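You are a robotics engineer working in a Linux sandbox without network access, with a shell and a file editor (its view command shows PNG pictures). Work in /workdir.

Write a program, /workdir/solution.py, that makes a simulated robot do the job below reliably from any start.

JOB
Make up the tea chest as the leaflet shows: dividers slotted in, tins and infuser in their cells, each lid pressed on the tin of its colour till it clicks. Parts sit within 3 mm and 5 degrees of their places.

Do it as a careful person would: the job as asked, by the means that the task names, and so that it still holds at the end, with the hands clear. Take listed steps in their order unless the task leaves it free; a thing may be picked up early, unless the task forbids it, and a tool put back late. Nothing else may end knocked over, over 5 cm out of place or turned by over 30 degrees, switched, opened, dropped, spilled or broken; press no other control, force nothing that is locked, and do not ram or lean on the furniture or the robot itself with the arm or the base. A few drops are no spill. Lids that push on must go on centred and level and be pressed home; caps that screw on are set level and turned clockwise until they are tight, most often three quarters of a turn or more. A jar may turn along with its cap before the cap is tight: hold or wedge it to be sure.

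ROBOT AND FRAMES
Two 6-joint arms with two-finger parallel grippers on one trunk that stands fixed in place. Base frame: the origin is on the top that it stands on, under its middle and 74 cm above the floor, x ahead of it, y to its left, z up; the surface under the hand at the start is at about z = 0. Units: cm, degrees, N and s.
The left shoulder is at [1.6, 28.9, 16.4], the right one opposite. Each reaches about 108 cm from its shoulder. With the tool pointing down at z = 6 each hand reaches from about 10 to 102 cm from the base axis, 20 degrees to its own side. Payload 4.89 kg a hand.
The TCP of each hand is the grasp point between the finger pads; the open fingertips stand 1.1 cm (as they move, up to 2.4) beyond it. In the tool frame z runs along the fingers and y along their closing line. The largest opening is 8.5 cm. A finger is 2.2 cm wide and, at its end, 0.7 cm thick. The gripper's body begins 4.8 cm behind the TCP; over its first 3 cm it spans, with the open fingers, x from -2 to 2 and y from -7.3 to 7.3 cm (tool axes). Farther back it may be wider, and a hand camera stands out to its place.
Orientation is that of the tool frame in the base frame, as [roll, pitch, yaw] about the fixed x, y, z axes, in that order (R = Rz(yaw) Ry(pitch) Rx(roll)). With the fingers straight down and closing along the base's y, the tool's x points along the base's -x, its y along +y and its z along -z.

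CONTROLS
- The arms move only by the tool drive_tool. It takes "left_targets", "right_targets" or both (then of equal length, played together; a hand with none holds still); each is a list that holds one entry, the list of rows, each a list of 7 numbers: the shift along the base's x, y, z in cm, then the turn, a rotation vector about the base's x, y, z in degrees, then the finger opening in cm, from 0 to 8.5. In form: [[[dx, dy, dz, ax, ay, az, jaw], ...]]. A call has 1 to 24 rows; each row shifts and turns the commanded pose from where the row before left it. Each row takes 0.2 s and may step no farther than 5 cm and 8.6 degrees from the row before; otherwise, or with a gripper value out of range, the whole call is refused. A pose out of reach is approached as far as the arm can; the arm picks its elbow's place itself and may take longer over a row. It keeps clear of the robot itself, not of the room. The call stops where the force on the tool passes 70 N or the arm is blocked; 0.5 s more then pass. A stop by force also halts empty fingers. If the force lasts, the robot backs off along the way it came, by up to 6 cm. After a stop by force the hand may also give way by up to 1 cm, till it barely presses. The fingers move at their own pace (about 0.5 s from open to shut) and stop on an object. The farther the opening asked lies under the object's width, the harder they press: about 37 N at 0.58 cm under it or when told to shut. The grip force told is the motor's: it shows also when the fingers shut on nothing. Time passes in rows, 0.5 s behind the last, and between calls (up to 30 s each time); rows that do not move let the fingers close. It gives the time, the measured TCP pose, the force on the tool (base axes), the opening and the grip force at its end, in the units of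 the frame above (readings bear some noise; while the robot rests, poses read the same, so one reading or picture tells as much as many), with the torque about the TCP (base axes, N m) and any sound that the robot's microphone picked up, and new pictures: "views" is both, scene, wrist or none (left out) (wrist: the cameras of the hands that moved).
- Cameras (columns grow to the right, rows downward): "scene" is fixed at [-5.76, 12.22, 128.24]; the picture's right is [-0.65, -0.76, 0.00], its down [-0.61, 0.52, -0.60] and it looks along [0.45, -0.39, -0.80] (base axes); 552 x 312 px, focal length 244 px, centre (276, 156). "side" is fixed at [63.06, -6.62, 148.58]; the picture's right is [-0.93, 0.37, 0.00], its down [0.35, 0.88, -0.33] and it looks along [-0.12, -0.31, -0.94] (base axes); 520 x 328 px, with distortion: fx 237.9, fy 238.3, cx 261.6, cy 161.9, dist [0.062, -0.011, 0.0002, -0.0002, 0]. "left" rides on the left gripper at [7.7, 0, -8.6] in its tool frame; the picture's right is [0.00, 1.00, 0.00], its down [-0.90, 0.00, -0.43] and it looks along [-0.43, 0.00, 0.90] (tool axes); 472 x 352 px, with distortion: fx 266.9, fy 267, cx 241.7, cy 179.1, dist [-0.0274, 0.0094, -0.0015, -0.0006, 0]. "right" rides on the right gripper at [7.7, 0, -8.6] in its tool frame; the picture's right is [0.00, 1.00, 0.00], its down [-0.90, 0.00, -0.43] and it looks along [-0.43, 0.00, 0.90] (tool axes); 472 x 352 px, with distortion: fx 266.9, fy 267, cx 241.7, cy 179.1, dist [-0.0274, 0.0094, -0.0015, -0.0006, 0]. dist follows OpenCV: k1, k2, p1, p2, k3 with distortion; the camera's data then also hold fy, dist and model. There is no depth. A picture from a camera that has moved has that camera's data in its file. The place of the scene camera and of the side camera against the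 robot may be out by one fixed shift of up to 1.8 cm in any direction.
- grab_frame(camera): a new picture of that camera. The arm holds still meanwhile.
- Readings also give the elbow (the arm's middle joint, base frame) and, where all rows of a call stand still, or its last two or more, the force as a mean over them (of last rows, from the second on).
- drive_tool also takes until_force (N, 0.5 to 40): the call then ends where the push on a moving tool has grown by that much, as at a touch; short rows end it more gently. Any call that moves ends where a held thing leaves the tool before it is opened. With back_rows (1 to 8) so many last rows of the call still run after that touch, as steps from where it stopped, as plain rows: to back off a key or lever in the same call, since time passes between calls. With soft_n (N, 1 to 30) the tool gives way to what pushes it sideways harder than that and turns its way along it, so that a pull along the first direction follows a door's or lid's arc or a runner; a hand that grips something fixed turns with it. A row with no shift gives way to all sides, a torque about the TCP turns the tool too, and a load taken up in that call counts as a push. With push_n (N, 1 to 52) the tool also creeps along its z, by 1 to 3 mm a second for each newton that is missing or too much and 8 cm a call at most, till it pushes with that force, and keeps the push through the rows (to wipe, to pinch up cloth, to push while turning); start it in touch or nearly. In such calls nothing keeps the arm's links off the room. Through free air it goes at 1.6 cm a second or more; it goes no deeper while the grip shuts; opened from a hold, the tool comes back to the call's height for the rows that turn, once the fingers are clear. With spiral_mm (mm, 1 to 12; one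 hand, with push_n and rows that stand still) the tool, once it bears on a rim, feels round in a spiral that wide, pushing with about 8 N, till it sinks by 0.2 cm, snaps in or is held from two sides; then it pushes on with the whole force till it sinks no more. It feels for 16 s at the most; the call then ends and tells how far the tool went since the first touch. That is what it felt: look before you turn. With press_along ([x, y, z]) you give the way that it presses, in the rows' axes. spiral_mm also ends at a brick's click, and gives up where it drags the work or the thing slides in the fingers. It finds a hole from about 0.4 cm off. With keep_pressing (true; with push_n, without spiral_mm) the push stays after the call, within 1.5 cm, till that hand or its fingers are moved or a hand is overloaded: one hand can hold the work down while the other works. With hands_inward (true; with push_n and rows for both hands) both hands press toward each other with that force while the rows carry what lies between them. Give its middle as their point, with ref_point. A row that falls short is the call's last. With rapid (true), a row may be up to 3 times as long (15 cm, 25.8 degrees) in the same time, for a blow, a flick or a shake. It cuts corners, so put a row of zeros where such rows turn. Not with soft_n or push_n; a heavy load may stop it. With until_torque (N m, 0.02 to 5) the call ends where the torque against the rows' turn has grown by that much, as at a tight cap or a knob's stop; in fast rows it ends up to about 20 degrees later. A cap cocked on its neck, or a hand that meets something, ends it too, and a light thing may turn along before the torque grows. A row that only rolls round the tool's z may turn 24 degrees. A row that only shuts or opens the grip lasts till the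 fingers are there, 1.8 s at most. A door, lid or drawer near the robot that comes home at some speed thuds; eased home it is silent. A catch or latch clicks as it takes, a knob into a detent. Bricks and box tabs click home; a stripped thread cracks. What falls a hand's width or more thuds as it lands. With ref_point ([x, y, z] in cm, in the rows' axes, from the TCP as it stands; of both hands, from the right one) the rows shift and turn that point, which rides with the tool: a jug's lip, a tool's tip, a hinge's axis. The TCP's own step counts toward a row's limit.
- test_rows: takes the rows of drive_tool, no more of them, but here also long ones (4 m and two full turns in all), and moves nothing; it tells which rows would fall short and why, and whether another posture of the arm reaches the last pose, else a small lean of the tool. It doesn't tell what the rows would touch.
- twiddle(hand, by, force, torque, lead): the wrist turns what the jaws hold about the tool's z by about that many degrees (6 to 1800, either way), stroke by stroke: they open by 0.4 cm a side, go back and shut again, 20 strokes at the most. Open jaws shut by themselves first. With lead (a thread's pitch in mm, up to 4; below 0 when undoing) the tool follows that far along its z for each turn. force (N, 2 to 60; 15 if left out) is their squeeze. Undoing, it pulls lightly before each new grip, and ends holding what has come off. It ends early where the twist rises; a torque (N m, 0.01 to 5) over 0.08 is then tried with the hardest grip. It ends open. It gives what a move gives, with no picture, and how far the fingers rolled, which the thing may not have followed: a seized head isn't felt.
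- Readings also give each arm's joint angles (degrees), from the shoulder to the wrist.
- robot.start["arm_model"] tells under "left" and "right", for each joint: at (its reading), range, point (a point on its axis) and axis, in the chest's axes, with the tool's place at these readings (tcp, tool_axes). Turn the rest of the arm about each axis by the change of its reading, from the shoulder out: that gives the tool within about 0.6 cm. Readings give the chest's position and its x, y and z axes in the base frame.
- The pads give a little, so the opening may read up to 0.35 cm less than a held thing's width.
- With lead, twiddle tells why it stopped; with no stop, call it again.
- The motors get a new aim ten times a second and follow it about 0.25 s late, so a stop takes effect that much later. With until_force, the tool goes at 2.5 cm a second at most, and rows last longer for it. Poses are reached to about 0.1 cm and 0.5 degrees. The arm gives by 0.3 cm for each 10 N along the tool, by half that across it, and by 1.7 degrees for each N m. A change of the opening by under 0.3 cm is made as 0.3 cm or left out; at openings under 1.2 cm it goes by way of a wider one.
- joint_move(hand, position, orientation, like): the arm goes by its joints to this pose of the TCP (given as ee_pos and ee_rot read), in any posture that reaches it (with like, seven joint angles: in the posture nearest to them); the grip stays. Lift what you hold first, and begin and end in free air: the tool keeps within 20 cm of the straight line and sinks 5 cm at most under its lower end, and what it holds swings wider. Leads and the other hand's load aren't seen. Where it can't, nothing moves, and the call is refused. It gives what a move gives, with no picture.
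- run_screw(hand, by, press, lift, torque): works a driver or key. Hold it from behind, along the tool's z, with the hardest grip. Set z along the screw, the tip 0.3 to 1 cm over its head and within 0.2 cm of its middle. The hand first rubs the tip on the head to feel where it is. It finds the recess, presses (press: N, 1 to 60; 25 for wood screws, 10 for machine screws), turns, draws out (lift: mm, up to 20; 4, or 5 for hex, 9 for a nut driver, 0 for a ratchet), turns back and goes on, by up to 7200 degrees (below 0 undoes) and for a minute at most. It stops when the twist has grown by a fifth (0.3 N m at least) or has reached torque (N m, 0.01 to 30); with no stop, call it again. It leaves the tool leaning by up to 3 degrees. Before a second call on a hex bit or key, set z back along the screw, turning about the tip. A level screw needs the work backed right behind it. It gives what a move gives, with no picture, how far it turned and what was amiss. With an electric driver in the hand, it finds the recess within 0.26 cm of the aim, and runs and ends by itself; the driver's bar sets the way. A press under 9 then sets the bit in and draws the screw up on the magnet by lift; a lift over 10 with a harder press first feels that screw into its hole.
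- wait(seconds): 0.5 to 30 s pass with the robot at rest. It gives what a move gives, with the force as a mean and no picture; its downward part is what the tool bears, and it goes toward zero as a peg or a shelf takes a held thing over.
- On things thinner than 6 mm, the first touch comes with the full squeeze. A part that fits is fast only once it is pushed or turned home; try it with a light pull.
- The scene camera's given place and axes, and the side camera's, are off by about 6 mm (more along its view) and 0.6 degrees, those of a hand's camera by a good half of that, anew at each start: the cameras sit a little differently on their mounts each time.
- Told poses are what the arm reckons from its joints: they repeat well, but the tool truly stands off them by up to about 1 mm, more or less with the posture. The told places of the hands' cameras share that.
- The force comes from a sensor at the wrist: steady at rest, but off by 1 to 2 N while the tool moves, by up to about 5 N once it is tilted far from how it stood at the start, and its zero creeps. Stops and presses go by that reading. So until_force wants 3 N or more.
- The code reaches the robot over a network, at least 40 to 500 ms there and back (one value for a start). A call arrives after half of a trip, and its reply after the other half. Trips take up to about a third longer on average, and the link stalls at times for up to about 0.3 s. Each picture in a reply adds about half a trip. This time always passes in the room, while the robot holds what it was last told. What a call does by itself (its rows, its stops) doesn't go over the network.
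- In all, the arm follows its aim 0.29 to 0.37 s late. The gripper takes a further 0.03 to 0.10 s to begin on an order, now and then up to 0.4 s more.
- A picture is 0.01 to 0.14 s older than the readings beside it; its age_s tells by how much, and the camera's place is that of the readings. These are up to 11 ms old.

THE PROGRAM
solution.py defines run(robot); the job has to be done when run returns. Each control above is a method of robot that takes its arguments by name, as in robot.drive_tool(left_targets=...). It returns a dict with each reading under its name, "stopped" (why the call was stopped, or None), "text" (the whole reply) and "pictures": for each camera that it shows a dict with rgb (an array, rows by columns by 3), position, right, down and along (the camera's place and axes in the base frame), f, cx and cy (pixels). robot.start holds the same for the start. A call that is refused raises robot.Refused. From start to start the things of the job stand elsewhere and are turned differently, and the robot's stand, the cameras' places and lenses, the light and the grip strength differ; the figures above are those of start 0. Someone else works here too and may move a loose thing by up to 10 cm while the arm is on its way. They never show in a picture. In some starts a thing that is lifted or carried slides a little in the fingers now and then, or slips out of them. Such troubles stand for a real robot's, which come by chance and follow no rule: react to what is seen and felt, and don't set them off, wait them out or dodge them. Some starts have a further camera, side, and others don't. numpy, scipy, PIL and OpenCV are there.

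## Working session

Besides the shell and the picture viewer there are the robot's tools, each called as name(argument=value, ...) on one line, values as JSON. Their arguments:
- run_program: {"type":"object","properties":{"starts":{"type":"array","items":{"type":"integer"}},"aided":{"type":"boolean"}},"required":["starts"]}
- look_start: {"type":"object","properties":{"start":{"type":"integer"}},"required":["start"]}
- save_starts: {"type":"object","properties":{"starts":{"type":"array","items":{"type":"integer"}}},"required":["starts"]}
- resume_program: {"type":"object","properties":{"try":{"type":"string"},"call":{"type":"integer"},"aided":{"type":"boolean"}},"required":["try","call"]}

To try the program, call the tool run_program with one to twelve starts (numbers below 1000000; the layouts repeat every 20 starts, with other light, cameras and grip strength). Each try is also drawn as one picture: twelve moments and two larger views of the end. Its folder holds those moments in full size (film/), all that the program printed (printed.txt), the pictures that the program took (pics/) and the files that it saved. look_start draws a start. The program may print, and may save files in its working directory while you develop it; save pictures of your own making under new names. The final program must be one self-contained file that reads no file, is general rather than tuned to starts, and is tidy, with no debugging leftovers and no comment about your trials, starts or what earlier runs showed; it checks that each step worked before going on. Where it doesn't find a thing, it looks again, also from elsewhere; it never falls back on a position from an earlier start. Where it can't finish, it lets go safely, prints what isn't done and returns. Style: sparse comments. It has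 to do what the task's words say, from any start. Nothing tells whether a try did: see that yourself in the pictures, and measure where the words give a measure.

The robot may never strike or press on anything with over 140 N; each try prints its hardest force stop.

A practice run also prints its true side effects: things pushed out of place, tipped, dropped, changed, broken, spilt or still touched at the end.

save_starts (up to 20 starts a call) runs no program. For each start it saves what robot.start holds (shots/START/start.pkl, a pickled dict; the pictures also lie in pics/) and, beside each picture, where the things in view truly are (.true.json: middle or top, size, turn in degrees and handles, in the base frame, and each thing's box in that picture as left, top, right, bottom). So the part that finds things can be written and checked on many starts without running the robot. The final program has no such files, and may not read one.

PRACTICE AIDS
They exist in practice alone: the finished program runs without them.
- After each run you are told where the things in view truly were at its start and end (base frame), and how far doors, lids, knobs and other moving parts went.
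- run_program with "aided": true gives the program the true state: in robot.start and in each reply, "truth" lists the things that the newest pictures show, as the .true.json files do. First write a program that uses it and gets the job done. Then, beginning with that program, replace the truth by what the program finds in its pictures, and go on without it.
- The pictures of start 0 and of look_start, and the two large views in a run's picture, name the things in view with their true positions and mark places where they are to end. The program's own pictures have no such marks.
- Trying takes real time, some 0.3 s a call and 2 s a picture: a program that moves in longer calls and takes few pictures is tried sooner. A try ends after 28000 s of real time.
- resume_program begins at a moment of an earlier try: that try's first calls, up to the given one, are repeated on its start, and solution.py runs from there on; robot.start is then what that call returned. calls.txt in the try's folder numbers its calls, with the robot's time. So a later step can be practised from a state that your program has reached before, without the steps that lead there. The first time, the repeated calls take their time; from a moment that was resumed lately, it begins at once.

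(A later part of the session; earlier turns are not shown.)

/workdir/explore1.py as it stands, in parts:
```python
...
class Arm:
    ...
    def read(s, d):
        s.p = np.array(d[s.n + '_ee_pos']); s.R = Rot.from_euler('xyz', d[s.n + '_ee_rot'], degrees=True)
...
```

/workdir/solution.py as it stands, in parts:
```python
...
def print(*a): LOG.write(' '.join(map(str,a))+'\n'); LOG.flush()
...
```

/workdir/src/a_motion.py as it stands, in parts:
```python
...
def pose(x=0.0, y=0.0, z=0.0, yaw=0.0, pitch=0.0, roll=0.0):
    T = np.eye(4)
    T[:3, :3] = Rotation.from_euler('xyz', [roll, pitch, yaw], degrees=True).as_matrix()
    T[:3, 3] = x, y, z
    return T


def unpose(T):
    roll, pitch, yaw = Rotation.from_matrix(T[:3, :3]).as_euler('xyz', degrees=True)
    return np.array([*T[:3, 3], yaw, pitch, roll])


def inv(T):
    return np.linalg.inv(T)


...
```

run_program(starts=[0,5,9,13], aided=true)

```text
start 0: the program ran to its end; ended at 191 s after 416 calls; force stops 0; side effects: none; picture: runs/006_start0/film.png
truly, at the start (base frame, cm): wooden tea chest middle [36.3, -8.1, 2.4], turned 0.0 degrees; long divider middle [43.6, -39.7, 2.8], turned -106.0 degrees; short divider middle [33.1, -36.6, 2.8], turned -106.0 degrees; short divider middle [38.3, -38.1, 2.8], turned -106.0 degrees; red tea tin middle [23.9, 10.6, 5.8], turned -85.0 degrees; blue tea tin middle [32.0, 21.3, 5.8], turned -85.0 degrees; green tea tin middle [41.8, 12.1, 5.8], turned -85.0 degrees; yellow tea tin middle [32.8, 11.3, 5.8], turned -85.0 degrees; purple tea tin middle [23.0, 20.6, 5.8], turned -85.0 degrees; tea infuser middle [41.0, 22.1, 5.5], turned -85.0 degrees; red tin lid middle [26.0, -42.3, 2.8], turned -106.0 degrees; blue tin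 lid middle [23.4, -29.7, 2.8], turned -106.0 degrees; green tin lid middle [30.2, -27.9, 2.8], turned -106.0 degrees; yellow tin lid middle [21.3, -37.0, 2.8], turned -106.0 degrees; purple tin lid middle [28.1, -35.1, 2.8], turned -106.0 degrees; tea chest leaflet middle [64.6, -1.5, 13.3], turned -92.0 degrees
truly, at the end (base frame, cm): wooden tea chest middle [36.3, -8.1, 2.4], turned 0.0 degrees; long divider middle [43.6, -39.7, 2.8], turned -106.0 degrees; short divider middle [33.1, -36.6, 2.8], turned -106.0 degrees; short divider middle [38.3, -38.1, 2.8], turned -106.0 degrees; red tea tin middle [23.9, 10.6, 5.8], turned -85.0 degrees; blue tea tin middle [32.0, 21.3, 5.8], turned -85.0 degrees; green tea tin middle [41.8, 12.1, 5.8], turned -85.0 degrees; yellow tea tin middle [32.8, 11.3, 5.8], turned -85.0 degrees; purple tea tin middle [23.0, 20.6, 5.8], turned -85.0 degrees; tea infuser middle [41.0, 22.1, 5.5], turned -85.0 degrees; red tin lid middle [26.0, -42.3, 2.8], turned -106.0 degrees; blue tin lid middle [23.4, -29.7, 2.8], turned -106.0 degrees; green tin lid middle [30.2, -27.9, 2.8], turned -106.0 degrees; yellow tin lid middle [21.3, -37.0, 2.8], turned -106.0 degrees; purple tin lid middle [28.1, -35.1, 2.8], turned -106.0 degrees; tea tin board middle [32.4, 16.3, 1.0], turned -85.0 degrees

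start 5: the program ran to its end; ended at 133 s after 35 calls; force stops 0; side effects: none; picture: runs/006_start5/film.png
truly, at the start (base frame, cm): wooden tea chest middle [32.2, -7.0, 2.4], turned 110.0 degrees; long divider middle [43.0, -37.7, 2.8], turned -100.0 degrees; short divider middle [32.2, -35.8, 2.8], turned -100.0 degrees; short divider middle [37.6, -36.7, 2.8], turned -100.0 degrees; red tea tin middle [25.8, 15.8, 5.8], turned -74.0 degrees; blue tea tin middle [31.7, 27.9, 5.8], turned -74.0 degrees; green tea tin middle [43.1, 20.8, 5.8], turned -74.0 degrees; yellow tea tin middle [34.5, 18.3, 5.8], turned -74.0 degrees; purple tea tin middle [23.0, 25.4, 5.8], turned -74.0 degrees; tea infuser middle [40.3, 30.4, 5.5], turned -74.0 degrees; red tin lid middle [25.8, -42.2, 2.8], turned -100.0 degrees; blue tin lid middle [21.8, -30.1, 2.8], turned -100.0 degrees; green tin lid middle [28.4, -27.5, 2.8], turned -100.0 degrees; yellow tin lid middle [20.5, -37.5, 2.8], turned -100.0 degrees; purple tin lid middle [27.1, -34.8, 2.8], turned -100.0 degrees; tea chest leaflet middle [66.3, -8.8, 13.3], turned -92.0 degrees
truly, at the end (base frame, cm): wooden tea chest middle [32.2, -7.0, 2.4], turned 110.0 degrees; long divider middle [43.0, -37.7, 2.8], turned -100.0 degrees; short divider middle [32.2, -35.8, 2.8], turned -100.0 degrees; short divider middle [37.6, -36.7, 2.8], turned -100.0 degrees; red tea tin middle [25.8, 15.8, 5.8], turned -74.0 degrees; blue tea tin middle [31.7, 27.9, 5.8], turned -74.0 degrees; green tea tin middle [43.1, 20.8, 5.8], turned -74.0 degrees; yellow tea tin middle [34.5, 18.3, 5.8], turned -74.0 degrees; purple tea tin middle [23.0, 25.4, 5.8], turned -74.0 degrees; tea infuser middle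 [40.3, 30.4, 5.5], turned -74.0 degrees; red tin lid middle [25.8, -42.2, 2.8], turned -100.0 degrees; blue tin lid middle [21.8, -30.1, 2.8], turned -100.0 degrees; green tin lid middle [28.4, -27.5, 2.8], turned -100.0 degrees; yellow tin lid middle [20.5, -37.5, 2.8], turned -100.0 degrees; purple tin lid middle [27.1, -34.8, 2.8], turned -100.0 degrees; divider board middle [32.2, -35.8, 1.0], turned -100.0 degrees

start 9: the program ran to its end; ended at 106 s after 35 calls; force stops 0; side effects: none; picture: runs/006_start9/film.png
truly, at the start (base frame, cm): wooden tea chest middle [38.3, 1.0, 2.4], turned 110.0 degrees; long divider middle [43.2, -28.8, 2.8], turned -92.0 degrees; short divider middle [32.2, -28.5, 2.8], turned -92.0 degrees; short divider middle [37.7, -28.6, 2.8], turned -92.0 degrees; red tea tin middle [24.6, 22.3, 5.8], turned -78.0 degrees; blue tea tin middle [31.3, 34.0, 5.8], turned -78.0 degrees; green tea tin middle [42.2, 26.2, 5.8], turned -78.0 degrees; yellow tea tin middle [33.4, 24.2, 5.8], turned -78.0 degrees; purple tea tin middle [22.5, 32.1, 5.8], turned -78.0 degrees; tea infuser middle [40.1, 35.9, 5.5], turned -78.0 degrees; red tin lid middle [26.8, -35.8, 2.8], turned -92.0 degrees; blue tin lid middle [21.2, -24.3, 2.8], turned -92.0 degrees; green tin lid middle [27.3, -20.8, 2.8], turned -92.0 degrees; yellow tin lid middle [20.9, -31.9, 2.8], turned -92.0 degrees; purple tin lid middle [27.0, -28.3, 2.8], turned -92.0 degrees; tea chest leaflet middle [63.5, -10.2, 13.3], turned -80.0 degrees
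truly, at the end (base frame, cm): wooden tea chest middle [38.3, 1.0, 2.4], turned 110.0 degrees; long divider middle [43.2, -28.8, 2.8], turned -92.0 degrees; short divider middle [32.2, -28.5, 2.8], turned -92.0 degrees; short divider middle [37.7, -28.6, 2.8], turned -92.0 degrees; red tea tin middle [24.6, 22.3, 5.8], turned -78.0 degrees; blue tea tin middle [30.7, 30.2, 5.8], turned -79.0 degrees; green tea tin middle [42.2, 26.2, 5.8], turned -78.0 degrees; yellow tea tin middle [33.4, 24.2, 5.8], turned -78.0 degrees; purple tea tin middle [22.5, 32.1, 5.8], turned -78.0 degrees; tea infuser middle [40.1, 35.9, 5.5], turned -78.0 degrees; red tin lid middle [26.8, -35.8, 2.8], turned -92.0 degrees; blue tin lid middle [21.2, -24.3, 2.8], turned -92.0 degrees; green tin lid middle [27.3, -20.8, 2.8], turned -92.0 degrees; yellow tin lid middle [20.9, -31.9, 2.8], turned -92.0 degrees; purple tin lid middle [27.0, -28.3, 2.8], turned -92.0 degrees; tea tin board middle [32.3, 29.1, 1.0], turned -78.0 degrees

start 13: the program ran to its end; ended at 118 s after 35 calls; force stops 0; side effects: none; picture: runs/006_start13/film.png
truly, at the start (base frame, cm): wooden tea chest middle [31.9, -3.7, 2.4], turned 25.0 degrees; long divider middle [46.3, -28.5, 2.8], turned -93.0 degrees; short divider middle [35.3, -27.9, 2.8], turned -93.0 degrees; short divider middle [40.8, -28.2, 2.8], turned -93.0 degrees; red tea tin middle [21.6, 22.0, 5.8], turned -107.0 degrees; blue tea tin middle [33.2, 28.9, 5.8], turned -107.0 degrees; green tea tin middle [38.8, 16.6, 5.8], turned -107.0 degrees; yellow tea tin middle [30.2, 19.3, 5.8], turned -107.0 degrees; purple tea tin middle [24.6, 31.6, 5.8], turned -107.0 degrees; tea infuser middle [41.8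, 26.2, 5.5], turned -107.0 degrees; red tin lid middle [29.7, -35.1, 2.8], turned -93.0 degrees; blue tin lid middle [24.4, -23.4, 2.8], turned -93.0 degrees; green tin lid middle [30.6, -20.1, 2.8], turned -93.0 degrees; yellow tin lid middle [23.9, -31.0, 2.8], turned -93.0 degrees; purple tin lid middle [30.1, -27.6, 2.8], turned -93.0 degrees; tea chest leaflet middle [64.7, 7.6, 13.3], turned -96.0 degrees
truly, at the end (base frame, cm): wooden tea chest middle [31.9, -3.7, 2.4], turned 25.0 degrees; long divider middle [46.3, -28.5, 2.8], turned -93.0 degrees; short divider middle [35.3, -27.9, 2.8], turned -93.0 degrees; short divider middle [40.8, -28.2, 2.8], turned -93.0 degrees; red tea tin middle [21.6, 22.0, 5.8], turned -107.0 degrees; blue tea tin middle [33.2, 28.9, 5.8], turned -107.0 degrees; green tea tin middle [38.8, 16.6, 5.8], turned -107.0 degrees; yellow tea tin middle [30.2, 19.3, 5.8], turned -107.0 degrees; purple tea tin middle [24.6, 31.6, 5.8], turned -107.0 degrees; tea infuser middle [41.8, 26.2, 5.5], turned -107.0 degrees; red tin lid middle [29.7, -35.1, 2.8], turned -93.0 degrees; blue tin lid middle [24.4, -23.4, 2.8], turned -93.0 degrees; green tin lid middle [30.6, -20.1, 2.8], turned -93.0 degrees; yellow tin lid middle [23.9, -31.0, 2.8], turned -93.0 degrees; purple tin lid middle [30.1, -27.6, 2.8], turned -93.0 degrees; divider board middle [35.3, -27.9, 1.0], turned -93.0 degrees
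```

```bash
cd /workdir; grep -h SHORT runs/006*/log.txt | cut -c1-330; python3 - <<'E'
import collections
m=collections.defaultdict(list)
for l in open('runs/006_start0/log.txt'):
    if l.startswith('MAP'):
        a,b=l[4:].split(')'); m[a].append(b.strip())
    elif l.startswith('LEFT'): print(l.strip()[:110])
for k,v in m.items(): print(k,v)
E
```

```text
LEFT (20.8, -44.2) -180 left hand would fall short: row 4, 5 (row 4: the arm would meet the other arm; short b
LEFT (20.8, -44.2) -135 left hand would fall short: row 4, 5 (row 4: the arm would meet the other arm; short b
LEFT (20.8, -44.2) -90 left hand would fall short: row 3, 4 (row 3: the arm would meet the other arm; short by
LEFT (20.8, -44.2) -45 left hand would fall short: row 2, 3 (row 2: the arm would meet the other arm; short by
LEFT (20.8, -44.2) 0 left hand would fall short: row 2, 3 (row 2: the arm would meet the other arm; short by 1
LEFT (20.5, -37.5) -180 left hand would fall short: row 4, 5 (row 4: the arm would meet the other arm; short b
LEFT (20.5, -37.5) -135 left hand would fall short: row 4, 5 (row 4: the arm would meet the other arm; short b
LEFT (20.5, -37.5) -90 left hand would fall short: row 3, 4 (row 3: the arm would meet the other arm; short by
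LEFT (20.5, -37.5) -45 left hand would fall short: row 2, 3 (row 2: the arm would meet the other arm; short by
LEFT (20.5, -37.5) 0 left hand would fall short: row 2, 3 (row 2: the arm would meet the other arm; short by 1
LEFT (22, -47) -180 left hand would fall short: row 4, 5 (row 4: the arm would meet the other arm; short by 15
LEFT (22, -47) -135 left hand would fall short: row 4, 5 (row 4: the arm would meet the other arm; short by 15
LEFT (22, -47) -90 left hand would fall short: row 3, 4 (row 3: the arm would meet the other arm; short by 15.
LEFT (22, -47) -45 left hand would fall short: row 2, 3 (row 2: the arm would meet the other arm; short by 17.
LEFT (22, -47) 0 left hand would fall short: row 2, 3 (row 2: the arm would meet the other arm; short by 16.0 
LEFT (27, -47) -180 left hand would fall short: row 4, 5 (row 4: the arm would meet the other arm; short by 12
LEFT (27, -47) -135 left hand would fall short: row 4, 5 (row 4: the arm would meet the other arm; short by 12
LEFT (27, -47) -90 left hand would fall short: row 3, 4 (row 3: the arm would meet the other arm; short by 13.
LEFT (27, -47) -45 left hand would fall short: row 2, 3 (row 2: the arm would meet the other arm; short by 14.
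LEFT (27, -47) 0 left hand would fall short: row 2, 3 (row 2: the arm would meet the other arm; short by 14.3 
LEFT (16.5, -31.4) -180 left hand would fall short: row 4, 5 (row 4: the arm would meet the other arm; short b
LEFT (16.5, -31.4) -135 left hand would fall short: row 4, 5 (row 4: the arm would meet the other arm; short b
LEFT (16.5, -31.4) -90 left hand would fall short: row 3, 4 (row 3: the arm would meet the other arm; short by
LEFT (16.5, -31.4) -45 left hand would fall short: row 2, 3 (row 2: the arm would meet the other arm; short by
LEFT (16.5, -31.4) 0 left hand would fall short: row 2, 3 (row 2: the arm would meet the other arm; short by 7
(20.8, -44.2 ['-60 []', '-30 [30]', '0 [25]', '30 [25]', '60 [40]', '90 []', '120 []']
(20.5, -37.5 ['-60 []', '-30 []', '0 [25]', '30 [20]', '60 [25]', '90 []', '120 []']
(20.2, -36.6 ['-60 []', '-30 []', '0 [30]', '30 [20]', '60 [25]', '90 [40]', '120 []']
(26, -42.3 ['-60 [25]', '-30 [15]', '0 [10]', '30 [10]', '60 [15]', '90 []', '120 []']
(16.5, -31.4 ['-60 []', '-30 []', '0 []', '30 [25]', '60 [25]', '90 [25]', '120 []']
(15.4, -23.9 ['-60 []', '-30 []', '0 [25]', '30 [15]', '60 [10]', '90 [10]', '120 [15]']
(21.8, -30.1 ['-60 []', '-30 [35]', '0 [20]', '30 [10]', '60 [10]', '90 [15]', '120 [40]']
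(22, -47 ['-60 [35]', '-30 [20]', '0 [15]', '30 [20]', '60 []', '90 []', '120 []']
(27, -47 ['-60 [10]', '-30 [10]', '0 [10]', '30 [10]', '60 [15]', '90 []', '120 []']
```

```bash
cd /workdir; python3 - <<'E'
import pickle,cv2,numpy as np
rows=[]
for s in (5,9,13):
    o=pickle.load(open(f'runs/006_start{s}/views.pkl','rb'))
    for idx in ([0,2,3,6],[11,13,20,23]):
        rows.append(np.hstack([o[i]['pic']['rgb'][:,:,::-1] for i in idx]))
cv2.imwrite('v/a.png',np.vstack(rows))
exec(open('src/a_motion.py').read())
for s in (0,5,9,13):
    o=pickle.load(open(f'runs/006_start{s}/views.pkl','rb'))
    for arm in ('left','right'):
        M=[]
        for v in o:
            if v['arm']!=arm: continue
            p=v['pic']; C=np.eye(4); C[:3,:3]=np.array([p['right'],p['down'],p['along']]).T; C[:3,3]=p['position']
            M.append(unpose(inv(v['tool'])@C))
        print(s,arm,np.mean(M,0).round(3),np.std(M,0).round(3))
E
```

```text
0 left [ 7.667e+00 -1.200e-02 -8.648e+00  8.999e+01 -3.000e-02 -2.550e+01] [0.034 0.036 0.014 0.035 0.045 0.026]
0 right [ 7.7560e+00 -1.8000e-02 -8.6130e+00  8.9999e+01 -3.8000e-02 -2.5486e+01] [0.082 0.093 0.028 0.03  0.041 0.043]
5 left [ 7.6980e+00 -2.5000e-02 -8.6330e+00  8.9991e+01  1.8000e-02 -2.5530e+01] [0.037 0.035 0.023 0.03  0.053 0.058]
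5 right [ 7.7220e+00  7.2000e-02 -8.6170e+00  9.0008e+01  7.0000e-03 -2.5524e+01] [0.089 0.084 0.031 0.032 0.051 0.037]
9 left [ 7.6860e+00  2.0000e-02 -8.6330e+00  9.0000e+01 -2.2000e-02 -2.5468e+01] [0.031 0.022 0.016 0.023 0.031 0.047]
9 right [ 7.6400e+00 -4.0000e-02 -8.6490e+00  9.0005e+01  3.0000e-03 -2.5467e+01] [0.074 0.065 0.026 0.024 0.035 0.039]
13 left [ 7.6640e+00  1.0000e-02 -8.6450e+00  9.0038e+01  5.0000e-03 -2.5491e+01] [0.024 0.027 0.018 0.029 0.027 0.032]
13 right [ 7.7170e+00 -4.6000e-02 -8.6160e+00  9.0041e+01 -1.3000e-02 -2.5497e+01] [0.05  0.067 0.022 0.03  0.043 0.03 ]
```

View /workdir/v/a.png

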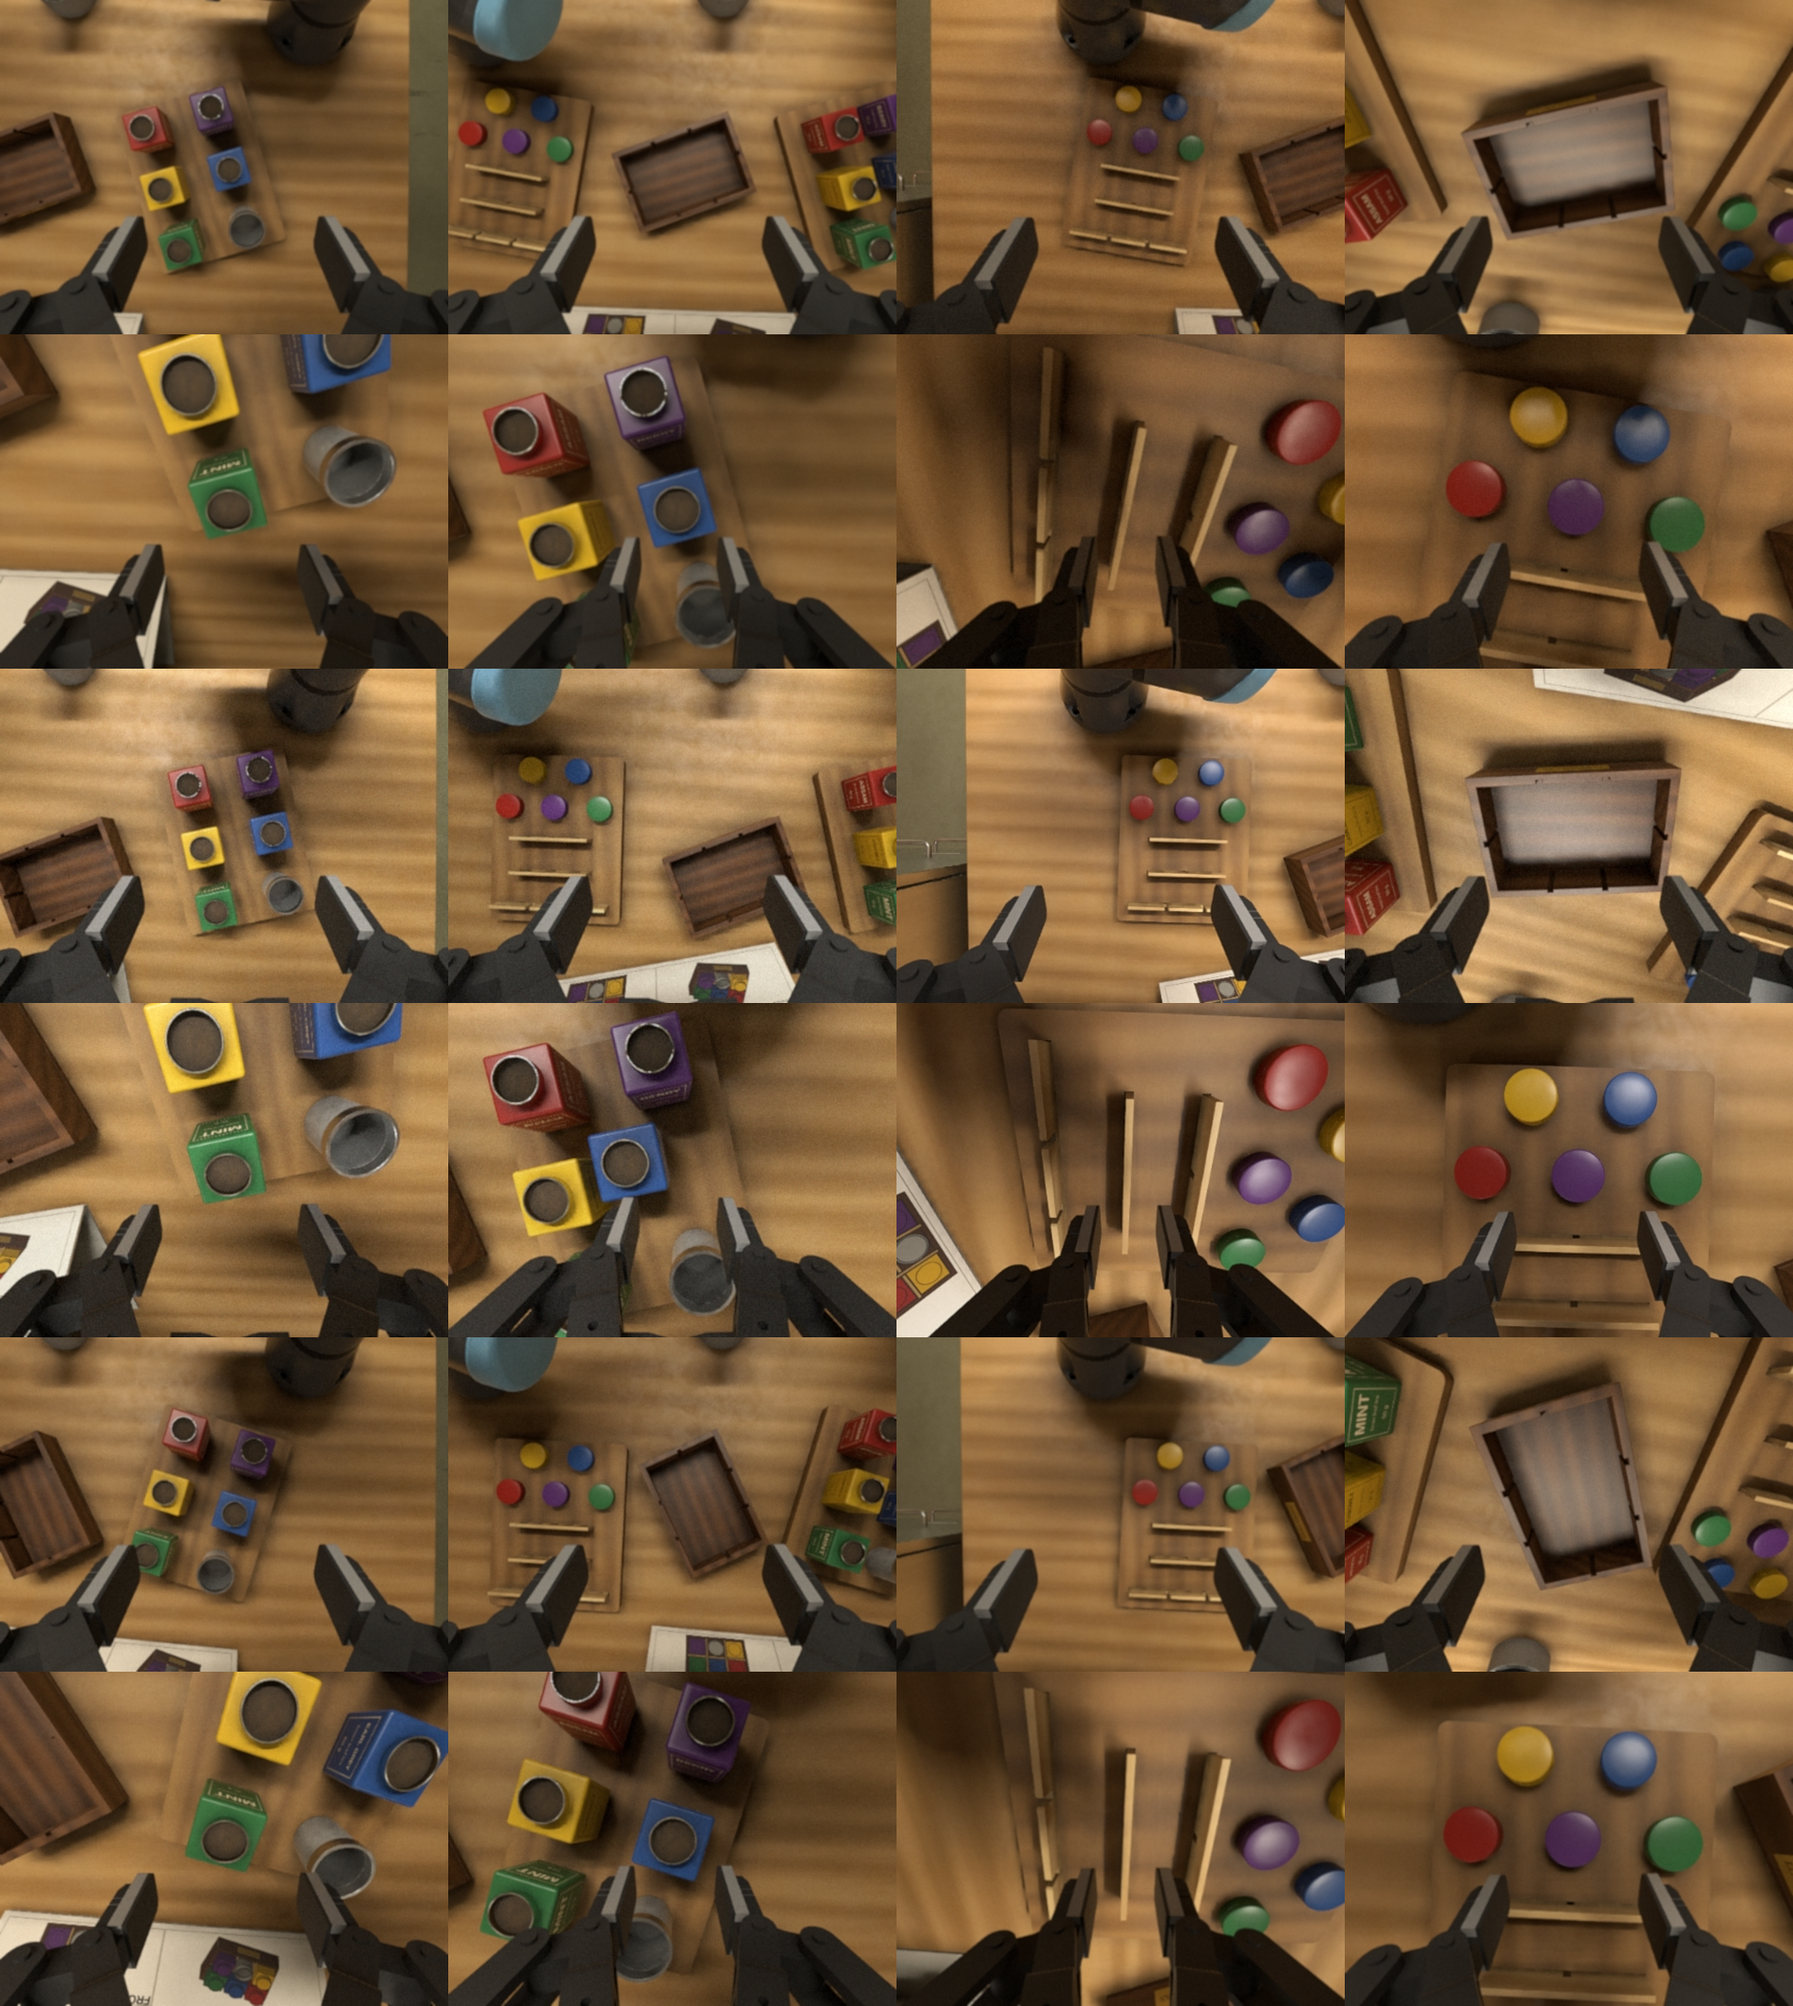

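```bash
cd /workdir; python3 - <<'E'
import pickle,numpy as np
exec(open('src/a_motion.py').read())
np.set_printoptions(suppress=True,precision=3,linewidth=150)
for s in (0,9):
    o=pickle.load(open(f'runs/006_start{s}/views.pkl','rb'))
    for arm in ('left','right'):
        A=[];b=[]
        for v in o:
            if v['arm']!=arm: continue
            p=v['pic']; R=v['tool'][:3,:3]
            C=np.array([p['right'],p['down'],p['along']]).T
            R=C@pose(0,0,0,90,0,-25.5)[:3,:3].T
            d=p['position']-v['tool'][:3,3]
            A.append(np.c_[R,np.eye(3)]); b.append(d)
        A=np.vstack(A);b=np.concatenate(b)
        x=np.linalg.lstsq(A,b,rcond=None)[0]
        print(s,arm,x,(b-A@x).std())
E
```

```text
0 left [ 7.689 -0.006 -8.612  0.049 -0.029  0.03 ] 0.013795182560597339
0 right [ 7.684  0.003 -8.632 -0.13  -0.075  0.003] 0.015103144035655262
9 left [ 7.691 -0.002 -8.637  0.003  0.035 -0.01 ] 0.0111982236823084
9 right [ 7.679  0.009 -8.618  0.088 -0.071  0.012] 0.015011937585773254
```

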